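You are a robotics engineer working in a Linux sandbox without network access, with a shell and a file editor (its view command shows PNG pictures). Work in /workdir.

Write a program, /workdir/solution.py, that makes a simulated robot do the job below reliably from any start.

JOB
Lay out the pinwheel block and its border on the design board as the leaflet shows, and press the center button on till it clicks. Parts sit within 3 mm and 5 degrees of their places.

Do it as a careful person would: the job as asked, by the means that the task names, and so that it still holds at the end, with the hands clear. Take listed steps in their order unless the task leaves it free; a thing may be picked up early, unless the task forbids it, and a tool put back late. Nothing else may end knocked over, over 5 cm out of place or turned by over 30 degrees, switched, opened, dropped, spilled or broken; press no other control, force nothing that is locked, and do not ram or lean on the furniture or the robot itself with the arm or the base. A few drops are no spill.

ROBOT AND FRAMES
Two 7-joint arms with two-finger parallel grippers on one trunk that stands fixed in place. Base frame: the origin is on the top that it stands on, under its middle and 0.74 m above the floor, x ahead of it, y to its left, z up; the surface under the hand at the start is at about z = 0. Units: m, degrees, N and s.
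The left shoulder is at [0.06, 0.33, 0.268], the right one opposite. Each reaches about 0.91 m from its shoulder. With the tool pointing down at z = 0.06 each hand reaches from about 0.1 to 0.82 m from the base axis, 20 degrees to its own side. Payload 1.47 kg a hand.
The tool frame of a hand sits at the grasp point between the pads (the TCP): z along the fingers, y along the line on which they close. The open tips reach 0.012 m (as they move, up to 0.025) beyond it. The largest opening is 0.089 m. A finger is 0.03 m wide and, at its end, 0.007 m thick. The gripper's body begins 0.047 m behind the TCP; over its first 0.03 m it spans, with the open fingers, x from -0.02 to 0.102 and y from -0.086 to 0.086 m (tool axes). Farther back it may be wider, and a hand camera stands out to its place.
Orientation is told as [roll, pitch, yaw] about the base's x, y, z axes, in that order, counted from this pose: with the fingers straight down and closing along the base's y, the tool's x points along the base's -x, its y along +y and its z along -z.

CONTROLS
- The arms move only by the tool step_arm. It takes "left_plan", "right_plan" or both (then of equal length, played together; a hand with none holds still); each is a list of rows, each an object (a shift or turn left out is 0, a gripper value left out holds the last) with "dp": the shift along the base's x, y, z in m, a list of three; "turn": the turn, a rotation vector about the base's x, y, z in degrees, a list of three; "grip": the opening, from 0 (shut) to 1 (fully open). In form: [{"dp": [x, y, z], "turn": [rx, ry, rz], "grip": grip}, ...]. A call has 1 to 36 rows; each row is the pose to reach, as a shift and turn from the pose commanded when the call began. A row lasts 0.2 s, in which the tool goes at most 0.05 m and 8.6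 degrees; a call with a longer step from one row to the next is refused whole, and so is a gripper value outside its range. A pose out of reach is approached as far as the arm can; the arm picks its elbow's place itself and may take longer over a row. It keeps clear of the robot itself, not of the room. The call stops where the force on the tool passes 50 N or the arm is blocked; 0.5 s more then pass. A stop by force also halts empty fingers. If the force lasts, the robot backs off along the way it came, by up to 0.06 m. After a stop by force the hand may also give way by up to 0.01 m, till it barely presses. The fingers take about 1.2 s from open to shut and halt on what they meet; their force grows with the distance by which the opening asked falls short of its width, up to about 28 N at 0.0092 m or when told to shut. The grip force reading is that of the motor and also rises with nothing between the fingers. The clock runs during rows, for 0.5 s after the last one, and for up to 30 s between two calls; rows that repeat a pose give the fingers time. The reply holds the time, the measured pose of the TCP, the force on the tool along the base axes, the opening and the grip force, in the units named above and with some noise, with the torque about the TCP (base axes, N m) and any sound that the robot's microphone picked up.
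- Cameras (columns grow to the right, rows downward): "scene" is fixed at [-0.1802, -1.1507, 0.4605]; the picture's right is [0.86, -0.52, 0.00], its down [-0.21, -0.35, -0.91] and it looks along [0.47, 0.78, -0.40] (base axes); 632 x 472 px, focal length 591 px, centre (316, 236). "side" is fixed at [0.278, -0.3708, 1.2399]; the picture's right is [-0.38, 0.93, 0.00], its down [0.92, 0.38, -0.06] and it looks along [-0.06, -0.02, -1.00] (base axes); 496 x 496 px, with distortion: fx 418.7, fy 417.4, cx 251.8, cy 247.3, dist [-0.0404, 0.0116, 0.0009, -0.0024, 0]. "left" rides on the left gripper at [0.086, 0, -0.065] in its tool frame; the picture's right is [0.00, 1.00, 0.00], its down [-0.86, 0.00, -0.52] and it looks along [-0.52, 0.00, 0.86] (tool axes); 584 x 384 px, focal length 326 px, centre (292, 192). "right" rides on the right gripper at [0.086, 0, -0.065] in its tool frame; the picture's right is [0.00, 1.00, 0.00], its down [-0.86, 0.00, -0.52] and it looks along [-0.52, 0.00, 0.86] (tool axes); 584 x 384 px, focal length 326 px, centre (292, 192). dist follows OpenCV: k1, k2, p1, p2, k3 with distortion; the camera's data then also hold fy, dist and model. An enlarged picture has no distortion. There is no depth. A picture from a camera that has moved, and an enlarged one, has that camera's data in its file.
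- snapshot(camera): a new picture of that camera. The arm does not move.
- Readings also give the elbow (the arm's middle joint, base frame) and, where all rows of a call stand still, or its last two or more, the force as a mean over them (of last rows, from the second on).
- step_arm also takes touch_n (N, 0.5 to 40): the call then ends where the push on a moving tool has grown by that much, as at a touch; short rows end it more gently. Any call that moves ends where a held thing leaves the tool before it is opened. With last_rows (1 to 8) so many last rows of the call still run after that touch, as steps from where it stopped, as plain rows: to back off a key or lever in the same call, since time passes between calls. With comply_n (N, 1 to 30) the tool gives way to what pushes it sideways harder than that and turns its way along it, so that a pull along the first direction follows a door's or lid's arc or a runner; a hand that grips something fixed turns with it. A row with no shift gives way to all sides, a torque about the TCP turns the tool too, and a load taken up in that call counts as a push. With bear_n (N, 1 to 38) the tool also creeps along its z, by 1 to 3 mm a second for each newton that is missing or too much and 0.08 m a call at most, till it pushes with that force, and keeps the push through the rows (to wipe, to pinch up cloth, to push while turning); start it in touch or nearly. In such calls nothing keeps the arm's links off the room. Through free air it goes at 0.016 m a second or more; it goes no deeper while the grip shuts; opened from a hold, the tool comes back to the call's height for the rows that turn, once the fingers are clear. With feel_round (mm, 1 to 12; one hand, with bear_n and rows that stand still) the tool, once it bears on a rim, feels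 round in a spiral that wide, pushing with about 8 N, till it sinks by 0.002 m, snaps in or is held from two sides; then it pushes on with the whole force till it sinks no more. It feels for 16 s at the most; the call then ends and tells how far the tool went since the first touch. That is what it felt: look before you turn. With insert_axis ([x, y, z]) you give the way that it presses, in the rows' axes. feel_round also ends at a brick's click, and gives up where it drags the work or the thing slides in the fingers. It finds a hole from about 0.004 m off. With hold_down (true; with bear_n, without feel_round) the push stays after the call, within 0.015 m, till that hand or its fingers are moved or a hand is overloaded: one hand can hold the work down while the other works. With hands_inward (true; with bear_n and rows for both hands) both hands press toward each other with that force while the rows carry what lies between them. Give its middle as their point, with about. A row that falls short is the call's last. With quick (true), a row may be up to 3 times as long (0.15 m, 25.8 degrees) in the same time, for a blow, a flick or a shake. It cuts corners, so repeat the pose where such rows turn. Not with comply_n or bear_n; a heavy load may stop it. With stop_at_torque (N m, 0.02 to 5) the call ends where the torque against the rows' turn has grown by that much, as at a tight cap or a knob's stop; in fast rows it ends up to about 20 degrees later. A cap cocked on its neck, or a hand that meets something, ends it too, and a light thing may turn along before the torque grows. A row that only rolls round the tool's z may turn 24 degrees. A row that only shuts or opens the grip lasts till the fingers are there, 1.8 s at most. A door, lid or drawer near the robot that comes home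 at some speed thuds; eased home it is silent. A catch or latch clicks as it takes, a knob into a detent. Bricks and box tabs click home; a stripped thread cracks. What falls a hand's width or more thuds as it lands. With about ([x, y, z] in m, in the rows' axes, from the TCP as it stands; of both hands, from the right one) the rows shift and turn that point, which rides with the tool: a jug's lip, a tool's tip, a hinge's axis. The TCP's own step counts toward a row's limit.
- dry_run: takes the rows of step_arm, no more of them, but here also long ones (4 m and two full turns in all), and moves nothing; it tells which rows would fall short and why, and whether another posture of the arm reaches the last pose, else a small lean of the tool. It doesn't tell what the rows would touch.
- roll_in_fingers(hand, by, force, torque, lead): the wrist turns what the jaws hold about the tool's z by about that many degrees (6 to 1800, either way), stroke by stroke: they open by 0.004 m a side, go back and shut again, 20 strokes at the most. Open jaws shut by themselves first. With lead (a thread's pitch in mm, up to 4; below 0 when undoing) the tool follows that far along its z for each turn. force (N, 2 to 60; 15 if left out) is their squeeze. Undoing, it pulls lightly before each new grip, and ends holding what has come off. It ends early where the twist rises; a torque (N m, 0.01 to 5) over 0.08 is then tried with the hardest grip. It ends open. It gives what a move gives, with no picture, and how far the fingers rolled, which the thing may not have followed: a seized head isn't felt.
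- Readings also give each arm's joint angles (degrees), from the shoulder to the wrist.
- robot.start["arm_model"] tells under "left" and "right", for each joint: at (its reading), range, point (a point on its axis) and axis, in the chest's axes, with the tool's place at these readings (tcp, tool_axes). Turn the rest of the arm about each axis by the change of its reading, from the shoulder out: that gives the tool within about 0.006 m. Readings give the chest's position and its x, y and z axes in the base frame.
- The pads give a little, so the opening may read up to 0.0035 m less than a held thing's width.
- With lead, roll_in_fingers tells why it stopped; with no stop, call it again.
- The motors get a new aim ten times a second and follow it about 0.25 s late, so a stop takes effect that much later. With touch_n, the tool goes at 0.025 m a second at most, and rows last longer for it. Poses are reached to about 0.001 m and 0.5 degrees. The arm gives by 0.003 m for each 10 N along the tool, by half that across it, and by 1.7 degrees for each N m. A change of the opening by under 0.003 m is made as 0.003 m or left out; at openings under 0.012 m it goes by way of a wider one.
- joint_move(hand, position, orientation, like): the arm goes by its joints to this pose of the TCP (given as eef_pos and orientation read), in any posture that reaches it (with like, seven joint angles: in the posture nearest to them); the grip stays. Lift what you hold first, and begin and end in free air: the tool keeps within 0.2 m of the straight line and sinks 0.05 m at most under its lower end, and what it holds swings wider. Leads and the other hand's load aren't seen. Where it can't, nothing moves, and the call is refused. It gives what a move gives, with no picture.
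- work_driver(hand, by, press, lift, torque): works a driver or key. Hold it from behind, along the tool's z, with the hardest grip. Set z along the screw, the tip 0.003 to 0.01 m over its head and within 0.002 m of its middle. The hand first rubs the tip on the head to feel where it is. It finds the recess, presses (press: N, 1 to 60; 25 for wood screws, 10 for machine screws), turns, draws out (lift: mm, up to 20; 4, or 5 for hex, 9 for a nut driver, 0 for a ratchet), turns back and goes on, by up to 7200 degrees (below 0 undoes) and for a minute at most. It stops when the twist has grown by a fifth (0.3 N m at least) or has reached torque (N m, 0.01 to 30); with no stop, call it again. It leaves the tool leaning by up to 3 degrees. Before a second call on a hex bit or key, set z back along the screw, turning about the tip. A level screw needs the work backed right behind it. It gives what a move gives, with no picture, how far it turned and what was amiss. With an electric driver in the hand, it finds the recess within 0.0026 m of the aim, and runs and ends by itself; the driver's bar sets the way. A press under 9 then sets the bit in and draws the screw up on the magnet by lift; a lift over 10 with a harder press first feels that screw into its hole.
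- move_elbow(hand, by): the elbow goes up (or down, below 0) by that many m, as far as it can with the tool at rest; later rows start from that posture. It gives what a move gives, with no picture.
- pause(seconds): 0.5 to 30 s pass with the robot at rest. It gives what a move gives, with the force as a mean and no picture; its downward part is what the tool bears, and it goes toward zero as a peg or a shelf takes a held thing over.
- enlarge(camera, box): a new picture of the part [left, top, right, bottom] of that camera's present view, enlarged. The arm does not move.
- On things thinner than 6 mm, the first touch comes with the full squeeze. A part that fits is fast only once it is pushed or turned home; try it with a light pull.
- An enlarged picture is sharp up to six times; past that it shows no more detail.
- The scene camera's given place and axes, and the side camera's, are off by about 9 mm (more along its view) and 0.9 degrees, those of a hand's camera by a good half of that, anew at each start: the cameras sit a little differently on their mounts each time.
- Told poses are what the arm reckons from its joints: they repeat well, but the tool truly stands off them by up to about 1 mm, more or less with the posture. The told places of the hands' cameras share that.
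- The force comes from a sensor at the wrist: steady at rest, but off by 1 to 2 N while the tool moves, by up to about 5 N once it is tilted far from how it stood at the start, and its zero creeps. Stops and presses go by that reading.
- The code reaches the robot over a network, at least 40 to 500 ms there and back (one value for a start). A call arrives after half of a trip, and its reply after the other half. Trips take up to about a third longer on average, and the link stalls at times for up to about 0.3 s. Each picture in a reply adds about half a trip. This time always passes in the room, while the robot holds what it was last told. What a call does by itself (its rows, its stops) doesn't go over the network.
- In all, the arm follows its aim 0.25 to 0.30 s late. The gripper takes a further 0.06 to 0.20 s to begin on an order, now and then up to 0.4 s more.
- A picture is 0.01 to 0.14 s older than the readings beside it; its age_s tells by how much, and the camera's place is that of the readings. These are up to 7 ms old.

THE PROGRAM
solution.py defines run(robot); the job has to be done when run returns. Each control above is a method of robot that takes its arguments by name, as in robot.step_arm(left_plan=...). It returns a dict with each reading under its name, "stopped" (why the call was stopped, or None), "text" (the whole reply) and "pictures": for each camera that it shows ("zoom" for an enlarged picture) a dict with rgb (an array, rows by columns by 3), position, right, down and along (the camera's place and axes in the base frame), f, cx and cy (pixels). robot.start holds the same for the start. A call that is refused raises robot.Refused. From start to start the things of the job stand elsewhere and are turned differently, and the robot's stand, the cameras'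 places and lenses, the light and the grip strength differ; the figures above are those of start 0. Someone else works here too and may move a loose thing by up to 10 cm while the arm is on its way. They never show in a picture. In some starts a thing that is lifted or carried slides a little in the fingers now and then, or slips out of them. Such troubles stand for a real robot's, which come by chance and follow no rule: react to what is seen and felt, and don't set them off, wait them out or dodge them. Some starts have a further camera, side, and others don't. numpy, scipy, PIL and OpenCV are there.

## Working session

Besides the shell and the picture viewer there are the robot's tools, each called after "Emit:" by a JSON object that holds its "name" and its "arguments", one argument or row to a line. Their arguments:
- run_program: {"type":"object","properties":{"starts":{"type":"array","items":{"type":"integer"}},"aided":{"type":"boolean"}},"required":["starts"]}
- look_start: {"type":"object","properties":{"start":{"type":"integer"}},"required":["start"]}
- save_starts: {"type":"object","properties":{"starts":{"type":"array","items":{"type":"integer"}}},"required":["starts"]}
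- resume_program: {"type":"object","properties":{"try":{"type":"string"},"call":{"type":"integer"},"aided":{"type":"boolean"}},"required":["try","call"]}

Start 0 reads:
time_s: 0.0
left_eef_pos: [0.3899, -0.0378, 0.3208]
left_orientation: [0.0, 0.0, 0.0]
left_force: [0.0, 0.0, 0.0]
left_ft_torque: [0.0, 0.0, 0.0]
left_gripper_width: 0.0888
left_grasp_force: 0.1
left_joint angles: [43.6, 2.9, 4.7, 98.3, -0.2, 78.8, -131.7]
left_elbow: [0.1058, 0.2811, 0.5581]
right_eef_pos: [0.1859, -0.7101, 0.3471]
right_orientation: [0.0, 0.0, -0.1]
right_force: [0.0, 0.0, 0.0]
right_ft_torque: [0.0, 0.0, 0.0]
right_gripper_width: 0.0888
right_grasp_force: 0.2
right_joint angles: [-71.9, -15.0, 0.2, 113.0, 0.0, 82.1, 108.3]
right_elbow: [0.052, -0.306, 0.5649]
chest position: [0.0001, -0.0001, 0.2679]
chest axes: [[1.0, 0.0, 0.0], [0.0, 1.0, 0.0], [0.0, 0.0, 1.0]]
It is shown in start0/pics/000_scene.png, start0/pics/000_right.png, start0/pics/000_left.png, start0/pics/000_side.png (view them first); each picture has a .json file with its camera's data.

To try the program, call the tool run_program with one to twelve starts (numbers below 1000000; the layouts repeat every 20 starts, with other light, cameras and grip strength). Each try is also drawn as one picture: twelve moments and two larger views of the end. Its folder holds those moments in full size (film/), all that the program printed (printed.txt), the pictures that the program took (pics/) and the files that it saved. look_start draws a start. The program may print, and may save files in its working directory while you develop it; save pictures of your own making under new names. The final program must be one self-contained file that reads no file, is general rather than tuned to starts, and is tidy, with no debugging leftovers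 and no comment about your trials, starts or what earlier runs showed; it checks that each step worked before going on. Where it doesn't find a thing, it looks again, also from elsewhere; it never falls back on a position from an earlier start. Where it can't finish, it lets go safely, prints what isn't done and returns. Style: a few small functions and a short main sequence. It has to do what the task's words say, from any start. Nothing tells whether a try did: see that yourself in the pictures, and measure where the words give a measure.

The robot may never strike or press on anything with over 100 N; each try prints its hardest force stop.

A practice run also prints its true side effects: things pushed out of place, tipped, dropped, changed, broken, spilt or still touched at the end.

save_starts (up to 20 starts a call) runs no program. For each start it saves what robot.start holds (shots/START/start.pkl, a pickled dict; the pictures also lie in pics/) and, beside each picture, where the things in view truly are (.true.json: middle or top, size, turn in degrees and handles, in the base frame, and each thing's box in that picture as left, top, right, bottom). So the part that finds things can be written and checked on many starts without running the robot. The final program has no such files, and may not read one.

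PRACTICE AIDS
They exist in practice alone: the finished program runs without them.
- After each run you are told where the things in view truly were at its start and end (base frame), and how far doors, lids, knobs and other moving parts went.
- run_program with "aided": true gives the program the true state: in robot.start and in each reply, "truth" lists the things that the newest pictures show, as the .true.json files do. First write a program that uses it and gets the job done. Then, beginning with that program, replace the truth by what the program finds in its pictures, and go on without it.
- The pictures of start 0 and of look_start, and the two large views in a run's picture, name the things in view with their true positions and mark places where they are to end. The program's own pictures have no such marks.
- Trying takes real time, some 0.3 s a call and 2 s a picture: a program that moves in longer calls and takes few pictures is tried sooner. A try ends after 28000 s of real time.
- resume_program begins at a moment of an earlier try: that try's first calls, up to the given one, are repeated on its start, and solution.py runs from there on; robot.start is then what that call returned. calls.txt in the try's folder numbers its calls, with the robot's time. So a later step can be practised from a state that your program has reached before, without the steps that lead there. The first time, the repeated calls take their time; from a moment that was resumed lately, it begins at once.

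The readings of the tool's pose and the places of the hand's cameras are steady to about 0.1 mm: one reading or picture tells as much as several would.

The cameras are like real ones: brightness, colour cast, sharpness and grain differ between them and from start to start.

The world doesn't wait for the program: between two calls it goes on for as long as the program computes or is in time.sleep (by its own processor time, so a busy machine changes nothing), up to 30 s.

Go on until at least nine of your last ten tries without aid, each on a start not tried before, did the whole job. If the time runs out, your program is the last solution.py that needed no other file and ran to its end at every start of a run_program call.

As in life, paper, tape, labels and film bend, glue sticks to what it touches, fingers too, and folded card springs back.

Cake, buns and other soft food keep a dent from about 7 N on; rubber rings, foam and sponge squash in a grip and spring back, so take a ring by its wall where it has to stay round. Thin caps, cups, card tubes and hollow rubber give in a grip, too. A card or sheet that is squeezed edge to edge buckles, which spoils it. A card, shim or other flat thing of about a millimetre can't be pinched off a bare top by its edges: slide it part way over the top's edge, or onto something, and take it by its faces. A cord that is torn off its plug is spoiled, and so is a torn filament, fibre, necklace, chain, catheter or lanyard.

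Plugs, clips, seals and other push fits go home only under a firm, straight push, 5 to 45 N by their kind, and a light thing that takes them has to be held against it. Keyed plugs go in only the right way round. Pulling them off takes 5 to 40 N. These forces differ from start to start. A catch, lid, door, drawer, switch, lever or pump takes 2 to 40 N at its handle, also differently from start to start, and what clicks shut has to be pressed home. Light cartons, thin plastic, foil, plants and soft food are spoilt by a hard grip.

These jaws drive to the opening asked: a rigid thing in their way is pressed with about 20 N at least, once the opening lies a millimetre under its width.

```bash
cd /workdir; ls -laR . | head -50; for f in start0/pics/*.json; do echo $f; cat $f; echo; done; nproc; free -g; python3 -c "import cv2, scipy, numpy; print(cv2.__version__, scipy.__version__, numpy.__version__)"
```

```text
.:
total 16
drwxr-xr-x  4 agent agent 4096 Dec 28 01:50 .
drwxr-xr-x 22 root  root  4096 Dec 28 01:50 ..
drwxr-xr-x  2 agent agent 4096 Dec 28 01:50 pics
drwxr-xr-x  3 agent agent 4096 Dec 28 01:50 start0

./pics:
total 8
drwxr-xr-x 2 agent agent 4096 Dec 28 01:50 .
drwxr-xr-x 4 agent agent 4096 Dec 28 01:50 ..

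./start0:
total 12
drwxr-xr-x 3 agent agent 4096 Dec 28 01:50 .
drwxr-xr-x 4 agent agent 4096 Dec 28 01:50 ..
drwxr-xr-x 2 agent agent 4096 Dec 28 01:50 pics

./start0/pics:
total 1556
drwxr-xr-x 2 agent agent   4096 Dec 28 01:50 .
drwxr-xr-x 3 agent agent   4096 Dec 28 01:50 ..
-rw-r--r-- 1 agent agent    197 Jan  1  1970 000_left.json
-rw-r--r-- 1 agent agent 376011 Jan  1  1970 000_left.png
-rw-r--r-- 1 agent agent    198 Jan  1  1970 000_right.json
-rw-r--r-- 1 agent agent 321851 Jan  1  1970 000_right.png
-rw-r--r-- 1 agent agent    199 Jan  1  1970 000_scene.json
-rw-r--r-- 1 agent agent 517523 Jan  1  1970 000_scene.png
-rw-r--r-- 1 agent agent    275 Jan  1  1970 000_side.json
-rw-r--r-- 1 agent agent 345191 Jan  1  1970 000_side.png
start0/pics/000_left.json
{"position": [0.304, -0.0378, 0.3858], "right": [-0.0007, 1.0, -0.0013], "down": [0.8556, 0.0012, 0.5176], "along": [0.5176, -0.0007, -0.8556], "f": 326.4, "cx": 292.0, "cy": 192.0, "age_s": 0.111}
start0/pics/000_right.json
{"position": [0.0988, -0.7108, 0.4119], "right": [0.0009, 1.0, -0.0005], "down": [0.8562, -0.0005, 0.5166], "along": [0.5166, -0.0009, -0.8562], "f": 326.4, "cx": 292.0, "cy": 192.0, "age_s": 0.128}
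start0/pics/000_scene.json
{"position": [-0.1802, -1.1507, 0.4605], "right": [0.8554, -0.5179, 0.0], "down": [-0.2093, -0.3457, -0.9147], "along": [0.4737, 0.7825, -0.4041], "f": 590.6, "cx": 316.0, "cy": 236.0, "age_s": 0.12}
start0/pics/000_side.json
{"position": [0.278, -0.3708, 1.2399], "right": [-0.3772, 0.9261, 0.0], "down": [0.9242, 0.3764, -0.064], "along": [-0.0593, -0.0241, -0.998], "f": 418.7, "cx": 251.8, "cy": 247.3, "fy": 417.4, "dist": [-0.0404, 0.0116, 0.0009, -0.0024, 0], "model": "radial", "age_s": 0.107}
2
               total        used        free      shared  buff/cache   available
Mem:               3           0           3           0           0           3
Swap:              0           0           0
4.12.0 1.16.1 2.3.5
```

View /workdir/start0/pics/000_scene.png

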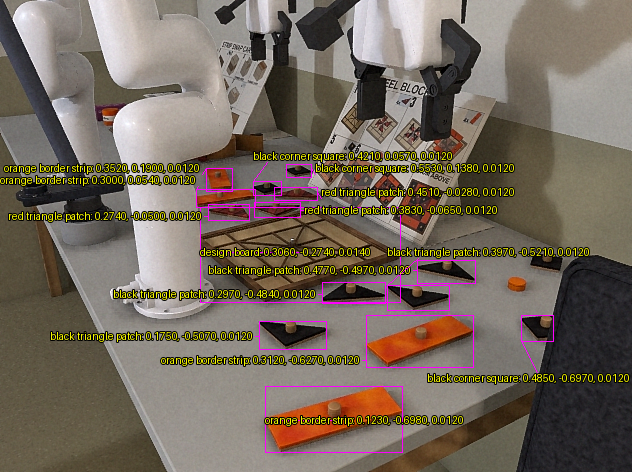

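View /workdir/start0/pics/000_side.png

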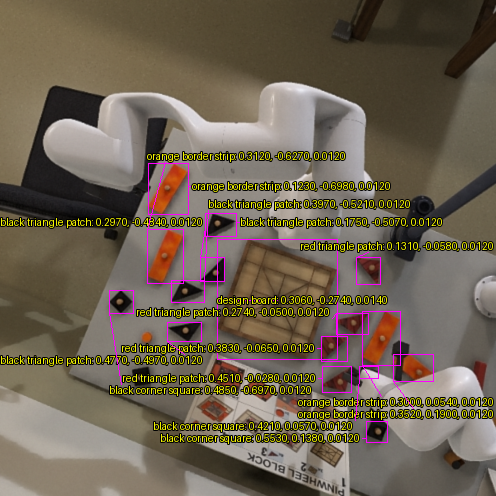

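View /workdir/start0/pics/000_left.png

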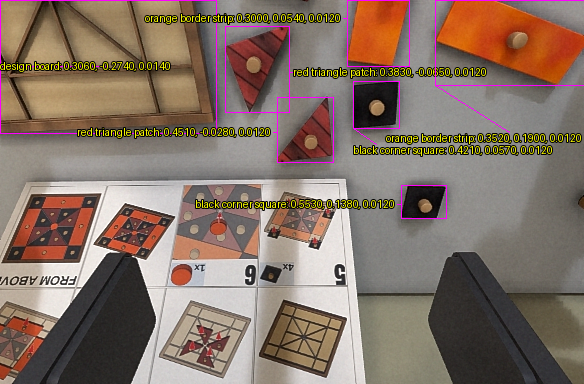

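View /workdir/start0/pics/000_right.png

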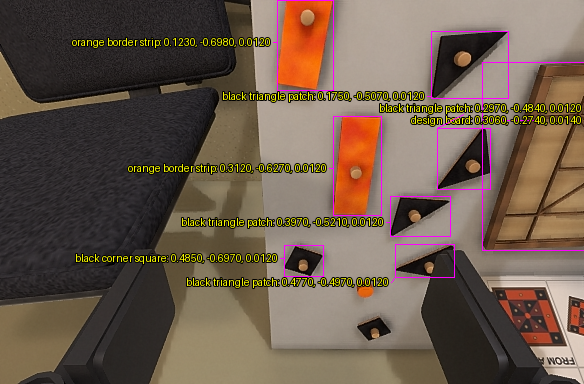

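Emit:
{"name": "save_starts", "arguments": {
  "starts": [0,1,2,3,4,5,6,7,8,9,10,11,12,13,14,15,16,17,18,19]
}}

```text
shots/0: start.pkl, pics/000_scene.true.json, pics/000_right.true.json, pics/000_left.true.json, pics/000_side.true.json
shots/1: start.pkl, pics/000_scene.true.json, pics/000_right.true.json, pics/000_left.true.json, pics/000_side.true.json
shots/2: start.pkl, pics/000_scene.true.json, pics/000_right.true.json, pics/000_left.true.json, pics/000_side.true.json
shots/3: start.pkl, pics/000_scene.true.json, pics/000_right.true.json, pics/000_left.true.json, pics/000_side.true.json
shots/4: start.pkl, pics/000_scene.true.json, pics/000_right.true.json, pics/000_left.true.json, pics/000_side.true.json
shots/5: start.pkl, pics/000_scene.true.json, pics/000_right.true.json, pics/000_left.true.json, pics/000_side.true.json
shots/6: start.pkl, pics/000_scene.true.json, pics/000_right.true.json, pics/000_left.true.json, pics/000_side.true.json
shots/7: start.pkl, pics/000_scene.true.json, pics/000_right.true.json, pics/000_left.true.json, pics/000_side.true.json
shots/8: start.pkl, pics/000_scene.true.json, pics/000_right.true.json, pics/000_left.true.json, pics/000_side.true.json
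shots/9: start.pkl, pics/000_scene.true.json, pics/000_right.true.json, pics/000_left.true.json, pics/000_side.true.json
shots/10: start.pkl, pics/000_scene.true.json, pics/000_right.true.json, pics/000_left.true.json, pics/000_side.true.json
shots/11: start.pkl, pics/000_scene.true.json, pics/000_right.true.json, pics/000_left.true.json, pics/000_side.true.json
shots/12: start.pkl, pics/000_scene.true.json, pics/000_right.true.json, pics/000_left.true.json, pics/000_side.true.json
shots/13: start.pkl, pics/000_scene.true.json, pics/000_right.true.json, pics/000_left.true.json, pics/000_side.true.json
shots/14: start.pkl, pics/000_scene.true.json, pics/000_right.true.json, pics/000_left.true.json, pics/000_side.true.json
shots/15: start.pkl, pics/000_scene.true.json, pics/000_right.true.json, pics/000_left.true.json, pics/000_side.true.json
shots/16: start.pkl, pics/000_scene.true.json, pics/000_right.true.json, pics/000_left.true.json, pics/000_side.true.json
shots/17: start.pkl, pics/000_scene.true.json, pics/000_right.true.json, pics/000_left.true.json, pics/000_side.true.json
shots/18: start.pkl, pics/000_scene.true.json, pics/000_right.true.json, pics/000_left.true.json, pics/000_side.true.json
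shots/19: start.pkl, pics/000_scene.true.json, pics/000_right.true.json, pics/000_left.true.json, pics/000_side.true.json
```

```bash
cd /workdir; ls shots/0 shots/0/pics; cat shots/0/pics/000_side.true.json; echo; python3 -c "
import pickle
s=pickle.load(open('shots/0/start.pkl','rb'))
for k,v in s.items():
    if k=='pictures':
        for c,p in v.items(): print(c,{a:(b if a!='rgb' else b.shape) for a,b in p.items()})
    else: print(k,':',v)
"
```

```text
shots/0:
pics
start.pkl

shots/0/pics:
000_left.json
000_left.png
000_left.true.json
000_right.json
000_right.png
000_right.true.json
000_scene.json
000_scene.png
000_scene.true.json
000_side.json
000_side.png
000_side.true.json
{"time_s": 0.0, "things": [{"name": "design board", "centre": [0.306, -0.274, 0.014], "size": [0.278, 0.278, 0.027], "yaw": -87.0, "tilt": 0, "foot_top_z": [0.0, 0.027], "box": [217, 239, 337, 359]}, {"name": "red triangle patch", "centre": [0.131, -0.058, 0.012], "size": [0.07, 0.074, 0.023], "yaw": -164.0, "tilt": 0, "foot_top_z": [0.0, 0.023], "box": [356, 257, 380, 284]}, {"name": "red triangle patch", "centre": [0.274, -0.05, 0.012], "size": [0.07, 0.074, 0.023], "yaw": 79.0, "tilt": 0, "foot_top_z": [0.0, 0.023], "box": [336, 313, 368, 334]}, {"name": "red triangle patch", "centre": [0.383, -0.065, 0.012], "size": [0.07, 0.074, 0.023], "yaw": -73.0, "tilt": 0, "foot_top_z": [0.0, 0.023], "box": [321, 336, 347, 361]}, {"name": "red triangle patch", "centre": [0.451, -0.028, 0.012], "size": [0.07, 0.074, 0.023], "yaw": 98.0, "tilt": 0, "foot_top_z": [0.0, 0.023], "box": [322, 366, 351, 392]}, {"name": "black triangle patch", "centre": [0.297, -0.484, 0.012], "size": [0.074, 0.07, 0.023], "yaw": -68.0, "tilt": 0, "foot_top_z": [0.0, 0.023], "box": [200, 257, 224, 281]}, {"name": "black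 triangle patch", "centre": [0.175, -0.507, 0.012], "size": [0.074, 0.07, 0.023], "yaw": 94.0, "tilt": 0, "foot_top_z": [0.0, 0.023], "box": [205, 213, 236, 236]}, {"name": "black triangle patch", "centre": [0.477, -0.497, 0.012], "size": [0.074, 0.07, 0.023], "yaw": -103.0, "tilt": 0, "foot_top_z": [0.0, 0.023], "box": [167, 322, 201, 341]}, {"name": "black triangle patch", "centre": [0.397, -0.521, 0.012], "size": [0.074, 0.07, 0.023], "yaw": 86.0, "tilt": 0, "foot_top_z": [0.0, 0.023], "box": [171, 280, 204, 302]}, {"name": "orange border strip", "centre": [0.3, 0.054, 0.012], "size": [0.05, 0.151, 0.023], "yaw": -97.0, "tilt": 0, "foot_top_z": [0.0, 0.023], "box": [362, 311, 400, 365]}, {"name": "orange border strip", "centre": [0.352, 0.19, 0.012], "size": [0.05, 0.151, 0.023], "yaw": 163.0, "tilt": 0, "foot_top_z": [0.0, 0.023], "box": [393, 354, 433, 381]}, {"name": "orange border strip", "centre": [0.312, -0.627, 0.012], "size": [0.05, 0.151, 0.023], "yaw": -91.0, "tilt": 0, "foot_top_z": [0.0, 0.023], "box": [147, 229, 183, 283]}, {"name": "orange border strip", "centre": [0.123, -0.698, 0.012], "size": [0.05, 0.151, 0.023], "yaw": -99.0, "tilt": 0, "foot_top_z": [0.0, 0.023], "box": [148, 163, 188, 214]}, {"name": "black corner square", "centre": [0.421, 0.057, 0.012], "size": [0.05, 0.05, 0.023], "yaw": -85.0, "tilt": 0, "foot_top_z": [0.0, 0.023], "box": [359, 366, 378, 378]}, {"name": "black corner square", "centre": [0.553, 0.138, 0.012], "size": [0.05, 0.05, 0.023], "yaw": 89.0, "tilt": 0, "foot_top_z": [0.0, 0.023], "box": [366, 421, 387, 442]}, {"name": "black corner square", "centre": [0.485, -0.697, 0.012], "size": [0.05, 0.05, 0.023], "yaw": -23.0, "tilt": 0, "foot_top_z": [0.0, 0.023], "box": [109, 290, 133, 313]}]}
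stopped : None
text : time_s: 0.0
left_eef_pos: [0.3899, -0.0378, 0.3208]
left_orientation: [0.0, 0.0, 0.0]
left_force: [0.0, 0.0, 0.0]
left_ft_torque: [0.0, 0.0, 0.0]
left_gripper_width: 0.0888
left_grasp_force: 0.1
left_joint angles: [43.6, 2.9, 4.7, 98.3, -0.2, 78.8, -131.7]
left_elbow: [0.1058, 0.2811, 0.5581]
right_eef_pos: [0.1859, -0.7101, 0.3471]
right_orientation: [0.0, 0.0, -0.1]
right_force: [0.0, 0.0, 0.0]
right_ft_torque: [0.0, 0.0, 0.0]
right_gripper_width: 0.0888
right_grasp_force: 0.2
right_joint angles: [-71.9, -15.0, 0.2, 113.0, 0.0, 82.1, 108.3]
right_elbow: [0.052, -0.306, 0.5649]
chest position: [0.0001, -0.0001, 0.2679]
chest axes: [[1.0, 0.0, 0.0], [0.0, 1.0, 0.0], [0.0, 0.0, 1.0]]
time_s : 0.0
left_eef_pos : [0.3899, -0.0378, 0.3208]
left_orientation : [0.0, 0.0, 0.0]
left_force : [0.0, 0.0, 0.0]
left_ft_torque : [0.0, 0.0, 0.0]
left_gripper_width : 0.0888
left_grasp_force : 0.1
left_joint angles : [43.6, 2.9, 4.7, 98.3, -0.2, 78.8, -131.7]
left_elbow : [0.1058, 0.2811, 0.5581]
right_eef_pos : [0.1859, -0.7101, 0.3471]
right_orientation : [0.0, 0.0, -0.1]
right_force : [0.0, 0.0, 0.0]
right_ft_torque : [0.0, 0.0, 0.0]
right_gripper_width : 0.0888
right_grasp_force : 0.2
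right_joint angles : [-71.9, -15.0, 0.2, 113.0, 0.0, 82.1, 108.3]
right_elbow : [0.052, -0.306, 0.5649]
chest position : [0.0001, -0.0001, 0.2679]
chest axes : [[1.0, 0.0, 0.0], [0.0, 1.0, 0.0], [0.0, 0.0, 1.0]]
scene {'position': array([-0.1802, -1.1507,  0.4605]), 'right': array([ 0.8554, -0.5179,  0.    ]), 'down': array([-0.2093, -0.3457, -0.9147]), 'along': array([ 0.4737,  0.7825, -0.4041]), 'f': 590.6, 'cx': 316.0, 'cy': 236.0, 'age_s': 0.12, 'rgb': (472, 632, 3)}
right {'position': array([ 0.0988, -0.7108,  0.4119]), 'right': array([ 9.e-04,  1.e+00, -5.e-04]), 'down': array([ 8.562e-01, -5.000e-04,  5.166e-01]), 'along': array([ 0.5166, -0.0009, -0.8562]), 'f': 326.4, 'cx': 292.0, 'cy': 192.0, 'age_s': 0.128, 'rgb': (384, 584, 3)}
left {'position': array([ 0.304 , -0.0378,  0.3858]), 'right': array([-7.0e-04,  1.0e+00, -1.3e-03]), 'down': array([0.8556, 0.0012, 0.5176]), 'along': array([ 5.176e-01, -7.000e-04, -8.556e-01]), 'f': 326.4, 'cx': 292.0, 'cy': 192.0, 'age_s': 0.111, 'rgb': (384, 584, 3)}
side {'position': array([ 0.278 , -0.3708,  1.2399]), 'right': array([-0.3772,  0.9261,  0.    ]), 'down': array([ 0.9242,  0.3764, -0.064 ]), 'along': array([-0.0593, -0.0241, -0.998 ]), 'f': 418.7, 'cx': 251.8, 'cy': 247.3, 'fy': 417.4, 'dist': array([-0.0404,  0.0116,  0.0009, -0.0024,  0.    ]), 'model': 'radial', 'age_s': 0.107, 'rgb': (496, 496, 3)}
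arm_model : {'left': {'at': [43.59, 2.88, 4.67, 98.31, -0.23, 78.82, -131.68], 'range': [[-175.0, 175.0], [-116.0, 118.0], [-175.0, 175.0], [-3.0, 181.0], [-175.0, 175.0], [-95.0, 178.0], [-175.0, 175.0]], 'point': [[0.06, 0.33, 0.0], [0.06, 0.33, 0.0], [0.0707, 0.3199, 0.2927], [0.1056, 0.2807, 0.29], [0.3393, 0.0189, 0.2997], [0.3393, 0.0189, 0.2997], [0.3899, -0.0379, 0.2027]], 'axis': [[0.0, 0.0, -1.0], [0.6894, 0.7243, 0.0], [-0.0364, 0.0346, -0.9987], [0.746, 0.6659, -0.0041], [-0.6527, 0.7324, 0.1939], [0.7466, 0.6653, -0.0002], [0.0001, 0.0002, 1.0]], 'slides': [False, False, False, False, False, False, False], 'tcp': [0.3899, -0.0379, 0.0529], 'tool_axes': [[-1.0, -0.0005, 0.0001], [-0.0005, 1.0, -0.0002], [-0.0001, -0.0002, -1.0]]}, 'right': {'at': [-71.91, -15.03, 0.21, 113.0, 0.03, 82.08, 108.35], 'range': [[-175.0, 175.0], [-116.0, 118.0], [-175.0, 175.0], [-3.0, 181.0], [-175.0, 175.0], [-95.0, 178.0], [-175.0, 175.0]], 'point': [[0.06, -0.33, 0.0], [0.06, -0.33, 0.0], [0.0364, -0.2578, 0.283], [0.0523, -0.3059, 0.2966], [0.1622, -0.6382, 0.3259], [0.1622, -0.6382, 0.3259], [0.186, -0.7102, 0.2288]], 'axis': [[0.0, 0.0, 1.0], [0.9506, 0.3105, 0.0], [-0.0805, 0.2465, 0.9658], [0.9495, 0.3139, -0.0009], [0.3107, -0.9403, -0.1387], [0.9495, 0.3138, -0.0005], [-0.0007, 0.0007, -1.0]], 'slides': [False, False, False, False, False, False, False], 'tcp': [0.1859, -0.7101, 0.079], 'tool_axes': [[-1.0, 0.001, 0.0007], [0.001, 1.0, 0.0007], [-0.0007, 0.0007, -1.0]]}}
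```

```bash
cd /workdir; cat > mont.py <<'E'
import sys,pickle,numpy as np,cv2
def load(i): return pickle.load(open(f'/workdir/shots/{i}/start.pkl','rb'))
if __name__=='__main__':
  for g in range(5):
    rows=[]
    for i in range(4*g,4*g+4):
        s=load(i); ims=[]
        for c in ['scene','side','left','right']:
            if c in s['pictures']:
                im=s['pictures'][c]['rgb']; h=330; im=cv2.resize(im,(int(im.shape[1]*h/im.shape[0]),h),interpolation=cv2.INTER_AREA)
            else: im=np.zeros((330,330,3),np.uint8)
            ims.append(im)
        r=np.hstack(ims); o=np.zeros((330,1850,3),np.uint8); o[:,:min(1850,r.shape[1])]=r[:,:1850]
        cv2.putText(o,str(i),(5,25),0,1,(255,255,0),2)
        rows.append(o)
    cv2.imwrite(f'/tmp/m{g}.png',np.vstack(rows)[...,::-1])
E
python3 mont.py; python3 -c "
from mont import *
import json,glob
for i in range(20):
    s=load(i)
    print(i,s['left_eef_pos'],s['left_orientation'],s['right_eef_pos'],s['right_orientation'],s['chest position'],{c:(p['rgb'].shape[:2],p['f'],p.get('dist') is not None) for c,p in s['pictures'].items()})
    th={}
    for f in glob.glob(f'shots/{i}/pics/*.true.json'):
        for t in json.load(open(f))['things']: th[(t['name'],tuple(t['centre']))]=t
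    print('   ',[ (t['name'],t['centre'],t['yaw'],t['size']) for t in th.values() if 'board' in t['name']], len(th), sorted(set((t['name'],tuple(t['size'])) for t in th.values() if 'board' not in t['name'])))
"
```

```text
0 [0.3899, -0.0378, 0.3208] [0.0, 0.0, 0.0] [0.1859, -0.7101, 0.3471] [0.0, 0.0, -0.1] [0.0001, -0.0001, 0.2679] {'scene': ((472, 632), 590.6, False), 'right': ((384, 584), 326.4, False), 'left': ((384, 584), 326.4, False), 'side': ((496, 496), 418.7, True)}
    [('design board', [0.306, -0.274, 0.014], -87.0, [0.278, 0.278, 0.027])] 16 [('black corner square', (0.05, 0.05, 0.023)), ('black triangle patch', (0.074, 0.07, 0.023)), ('orange border strip', (0.05, 0.151, 0.023)), ('red triangle patch', (0.07, 0.074, 0.023))]
1 [0.4628, -0.002, 0.302] [0.0, 0.0, 0.0] [0.4287, -0.3908, 0.3278] [0.2, 0.1, 0.0] [0.0001, -0.0, 0.2681] {'scene': ((472, 632), 580.2, False), 'right': ((384, 584), 326.4, False), 'left': ((384, 584), 326.4, False), 'side': ((496, 496), 458.9, True)}
    [('design board', [0.316, 0.012, 0.014], -89.0, [0.278, 0.278, 0.027])] 16 [('black corner square', (0.05, 0.05, 0.023)), ('black triangle patch', (0.074, 0.07, 0.023)), ('orange border strip', (0.05, 0.151, 0.023)), ('red triangle patch', (0.07, 0.074, 0.023))]
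2 [0.462, 0.025, 0.3219] [0.0, 0.0, 0.0] [0.3716, -0.2758, 0.3328] [0.0, 0.0, 0.0] [-0.0001, 0.0, 0.268] {'scene': ((472, 632), 504.2, False), 'right': ((384, 584), 326.4, False), 'left': ((384, 584), 326.4, False), 'side': ((496, 496), 436.0, True)}
    [('design board', [0.342, 0.003, 0.014], -90.0, [0.278, 0.278, 0.027])] 16 [('black corner square', (0.05, 0.05, 0.023)), ('black triangle patch', (0.074, 0.07, 0.023)), ('orange border strip', (0.05, 0.151, 0.023)), ('red triangle patch', (0.07, 0.074, 0.023))]
3 [0.3896, -0.0393, 0.2791] [0.0, -0.1, 0.0] [0.3602, -0.4514, 0.3354] [0.0, 0.0, 0.1] [0.0001, -0.0, 0.268] {'scene': ((472, 632), 506.7, False), 'right': ((384, 584), 326.4, False), 'left': ((384, 584), 326.4, False), 'side': ((496, 496), 579.1, True)}
    [('design board', [0.339, -0.075, 0.014], -87.0, [0.278, 0.278, 0.027])] 16 [('black corner square', (0.05, 0.05, 0.023)), ('black triangle patch', (0.074, 0.07, 0.023)), ('orange border strip', (0.05, 0.151, 0.023)), ('red triangle patch', (0.07, 0.074, 0.023))]
4 [0.4628, 0.021, 0.2474] [0.0, 0.1, 0.1] [0.4619, -0.4664, 0.3413] [0.0, -0.1, -0.1] [0.0, 0.0001, 0.268] {'scene': ((472, 632), 609.6, False), 'right': ((384, 584), 326.4, False), 'left': ((384, 584), 326.4, False), 'side': ((496, 496), 442.2, True)}
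    [('design board', [0.376, 0.002, 0.014], -93.0, [0.278, 0.278, 0.027])] 16 [('black corner square', (0.05, 0.05, 0.023)), ('black triangle patch', (0.074, 0.07, 0.023)), ('orange border strip', (0.05, 0.151, 0.023)), ('red triangle patch', (0.07, 0.074, 0.023))]
5 [0.4599, -0.0526, 0.2589] [0.0, 0.0, 0.0] [0.2835, -0.4192, 0.2808] [0.0, 0.0, 0.1] [-0.0, -0.0, 0.268] {'scene': ((472, 632), 577.8, False), 'right': ((384, 584), 326.4, False), 'left': ((384, 584), 326.4, False), 'side': ((496, 496), 416.0, True)}
    [('design board', [0.33, -0.276, 0.014], -85.0, [0.278, 0.278, 0.027])] 16 [('black corner square', (0.05, 0.05, 0.023)), ('black triangle patch', (0.074, 0.07, 0.023)), ('orange border strip', (0.05, 0.151, 0.023)), ('red triangle patch', (0.07, 0.074, 0.023))]
6 [0.4623, -0.0198, 0.2788] [0.0, 0.0, 0.0] [0.0681, -0.7303, 0.3191] [0.0, 0.0, -0.1] [0.0001, 0.0002, 0.2681] {'scene': ((472, 632), 629.7, False), 'right': ((384, 584), 326.4, False), 'left': ((384, 584), 326.4, False), 'side': ((496, 496), 422.9, True)}
    [('design board', [0.303, -0.342, 0.014], -94.0, [0.278, 0.278, 0.027])] 16 [('black corner square', (0.05, 0.05, 0.023)), ('black triangle patch', (0.074, 0.07, 0.023)), ('orange border strip', (0.05, 0.151, 0.023)), ('red triangle patch', (0.07, 0.074, 0.023))]
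7 [0.3898, 0.04, 0.279] [0.1, 0.0, 0.1] [0.4065, -0.4979, 0.3474] [0.0, -0.1, 0.0] [-0.0, -0.0001, 0.268] {'scene': ((472, 632), 314.1, False), 'right': ((384, 584), 326.4, False), 'left': ((384, 584), 326.4, False), 'side': ((496, 496), 379.5, True)}
    [('design board', [0.275, -0.022, 0.014], -86.0, [0.278, 0.278, 0.027])] 16 [('black corner square', (0.05, 0.05, 0.023)), ('black triangle patch', (0.074, 0.07, 0.023)), ('orange border strip', (0.05, 0.151, 0.023)), ('red triangle patch', (0.07, 0.074, 0.023))]
8 [0.3805, 0.0916, 0.3092] [0.1, 0.0, 0.0] [0.3859, -0.2562, 0.3163] [0.0, -0.2, 0.0] [-0.0, 0.0, 0.2679] {'scene': ((472, 632), 648.4, False), 'right': ((384, 584), 326.4, False), 'left': ((384, 584), 326.4, False), 'side': ((496, 496), 389.7, True)}
    [('design board', [0.256, 0.062, 0.014], -88.0, [0.278, 0.278, 0.027])] 16 [('black corner square', (0.05, 0.05, 0.023)), ('black triangle patch', (0.074, 0.07, 0.023)), ('orange border strip', (0.05, 0.151, 0.023)), ('red triangle patch', (0.07, 0.074, 0.023))]
9 [0.4627, -0.0115, 0.3222] [0.0, 0.0, 0.0] [0.1863, -0.71, 0.248] [0.0, 0.0, 0.0] [-0.0001, -0.0001, 0.268] {'scene': ((472, 632), 648.4, False), 'right': ((384, 584), 326.4, False), 'left': ((384, 584), 326.4, False), 'side': ((496, 496), 437.0, True)}
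    [('design board', [0.318, -0.281, 0.014], -99.0, [0.278, 0.278, 0.027])] 16 [('black corner square', (0.05, 0.05, 0.023)), ('black triangle patch', (0.074, 0.07, 0.023)), ('orange border strip', (0.05, 0.151, 0.023)), ('red triangle patch', (0.07, 0.074, 0.023))]
10 [0.3829, 0.0825, 0.311] [0.0, -0.1, 0.0] [0.4707, -0.438, 0.3059] [0.0, 0.0, 0.0] [-0.0, -0.0001, 0.2681] {'scene': ((472, 632), 549.9, False), 'right': ((384, 584), 326.4, False), 'left': ((384, 584), 326.4, False), 'side': ((496, 496), 538.1, True)}
    [('design board', [0.367, 0.01, 0.014], -85.0, [0.278, 0.278, 0.027])] 16 [('black corner square', (0.05, 0.05, 0.023)), ('black triangle patch', (0.074, 0.07, 0.023)), ('orange border strip', (0.05, 0.151, 0.023)), ('red triangle patch', (0.07, 0.074, 0.023))]
11 [0.3886, -0.0429, 0.3215] [0.0, -0.1, -0.2] [0.3816, -0.3969, 0.2935] [0.0, -0.1, 0.0] [0.0, 0.0001, 0.2679] {'scene': ((472, 632), 648.4, False), 'right': ((384, 584), 326.4, False), 'left': ((384, 584), 326.4, False), 'side': ((496, 496), 639.2, True)}
    [('design board', [0.306, -0.19, 0.014], -84.0, [0.278, 0.278, 0.027])] 16 [('black corner square', (0.05, 0.05, 0.023)), ('black triangle patch', (0.074, 0.07, 0.023)), ('orange border strip', (0.05, 0.151, 0.023)), ('red triangle patch', (0.07, 0.074, 0.023))]
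12 [0.4504, 0.1061, 0.2807] [0.0, 0.0, 0.1] [0.416, -0.2774, 0.2841] [-0.1, 0.0, 0.0] [-0.0002, 0.0001, 0.268] {'scene': ((472, 632), 508.0, False), 'right': ((384, 584), 326.4, False), 'left': ((384, 584), 326.4, False), 'side': ((496, 496), 335.1, True)}
    [('design board', [0.332, 0.034, 0.014], -92.0, [0.278, 0.278, 0.027])] 16 [('black corner square', (0.05, 0.05, 0.023)), ('black triangle patch', (0.074, 0.07, 0.023)), ('orange border strip', (0.05, 0.151, 0.023)), ('red triangle patch', (0.07, 0.074, 0.023))]
13 [0.5296, 0.0361, 0.2384] [0.0, -0.1, -0.1] [0.431, -0.3527, 0.312] [0.0, 0.0, 0.0] [-0.0001, -0.0001, 0.2679] {'scene': ((472, 632), 522.0, False), 'right': ((384, 584), 326.4, False), 'left': ((384, 584), 326.4, False), 'side': ((496, 496), 582.5, True)}
    [('design board', [0.3, 0.02, 0.014], -87.0, [0.278, 0.278, 0.027])] 16 [('black corner square', (0.05, 0.05, 0.023)), ('black triangle patch', (0.074, 0.07, 0.023)), ('orange border strip', (0.05, 0.151, 0.023)), ('red triangle patch', (0.07, 0.074, 0.023))]
14 [0.4621, 0.0271, 0.2801] [0.0, 0.0, 0.0] [0.4514, -0.4071, 0.3035] [0.0, 0.0, 0.0] [0.0001, 0.0, 0.2682] {'scene': ((472, 632), 648.4, False), 'right': ((384, 584), 326.4, False), 'left': ((384, 584), 326.4, False), 'side': ((496, 496), 472.3, True)}
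    [('design board', [0.343, 0.012, 0.014], -85.0, [0.278, 0.278, 0.027])] 16 [('black corner square', (0.05, 0.05, 0.023)), ('black triangle patch', (0.074, 0.07, 0.023)), ('orange border strip', (0.05, 0.151, 0.023)), ('red triangle patch', (0.07, 0.074, 0.023))]
15 [0.3811, 0.0895, 0.3432] [0.0, 0.1, 0.0] [0.494, -0.3531, 0.2613] [0.0, 0.0, 0.0] [0.0001, 0.0, 0.268] {'scene': ((472, 632), 484.9, False), 'right': ((384, 584), 326.4, False), 'left': ((384, 584), 326.4, False), 'side': ((496, 496), 559.9, True)}
    [('design board', [0.316, -0.001, 0.014], -91.0, [0.278, 0.278, 0.027])] 16 [('black corner square', (0.05, 0.05, 0.023)), ('black triangle patch', (0.074, 0.07, 0.023)), ('orange border strip', (0.05, 0.151, 0.023)), ('red triangle patch', (0.07, 0.074, 0.023))]
16 [0.3897, -0.039, 0.3377] [0.0, 0.0, 0.0] [0.4026, -0.4986, 0.2956] [0.0, 0.0, 0.1] [0.0, 0.0, 0.2679] {'scene': ((472, 632), 574.9, False), 'right': ((384, 584), 326.4, False), 'left': ((384, 584), 326.4, False), 'side': ((496, 496), 421.3, True)}
    [('design board', [0.34, -0.091, 0.014], -86.0, [0.278, 0.278, 0.027])] 16 [('black corner square', (0.05, 0.05, 0.023)), ('black triangle patch', (0.074, 0.07, 0.023)), ('orange border strip', (0.05, 0.151, 0.023)), ('red triangle patch', (0.07, 0.074, 0.023))]
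17 [0.4629, -0.0155, 0.3287] [0.0, 0.0, 0.0] [0.4541, -0.4527, 0.28] [0.0, 0.0, 0.1] [-0.0001, -0.0001, 0.268] {'scene': ((472, 632), 236.8, False), 'right': ((384, 584), 326.4, False), 'left': ((384, 584), 326.4, False), 'side': ((496, 496), 364.5, True)}
    [('design board', [0.273, -0.044, 0.014], -84.0, [0.278, 0.278, 0.027])] 16 [('black corner square', (0.05, 0.05, 0.023)), ('black triangle patch', (0.074, 0.07, 0.023)), ('orange border strip', (0.05, 0.151, 0.023)), ('red triangle patch', (0.07, 0.074, 0.023))]
18 [0.3855, 0.0686, 0.3441] [0.0, 0.0, 0.0] [0.473, -0.4228, 0.2625] [0.1, 0.0, 0.0] [0.0001, -0.0001, 0.268] {'scene': ((472, 632), 451.7, False), 'right': ((384, 584), 326.4, False), 'left': ((384, 584), 326.4, False), 'side': ((496, 496), 567.2, True)}
    [('design board', [0.378, 0.004, 0.014], -92.0, [0.278, 0.278, 0.027])] 16 [('black corner square', (0.05, 0.05, 0.023)), ('black triangle patch', (0.074, 0.07, 0.023)), ('orange border strip', (0.05, 0.151, 0.023)), ('red triangle patch', (0.07, 0.074, 0.023))]
19 [0.4596, 0.0551, 0.2571] [0.0, 0.0, -0.1] [0.3624, -0.2878, 0.3454] [0.3, -0.1, -0.3] [0.0, 0.0, 0.268] {'scene': ((472, 632), 648.4, False), 'right': ((384, 584), 326.4, False), 'left': ((384, 584), 326.4, False), 'side': ((496, 496), 378.3, True)}
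    [('design board', [0.317, 0.071, 0.014], -83.0, [0.278, 0.278, 0.027])] 16 [('black corner square', (0.05, 0.05, 0.023)), ('black triangle patch', (0.074, 0.07, 0.023)), ('orange border strip', (0.05, 0.151, 0.023)), ('red triangle patch', (0.07, 0.074, 0.023))]
```

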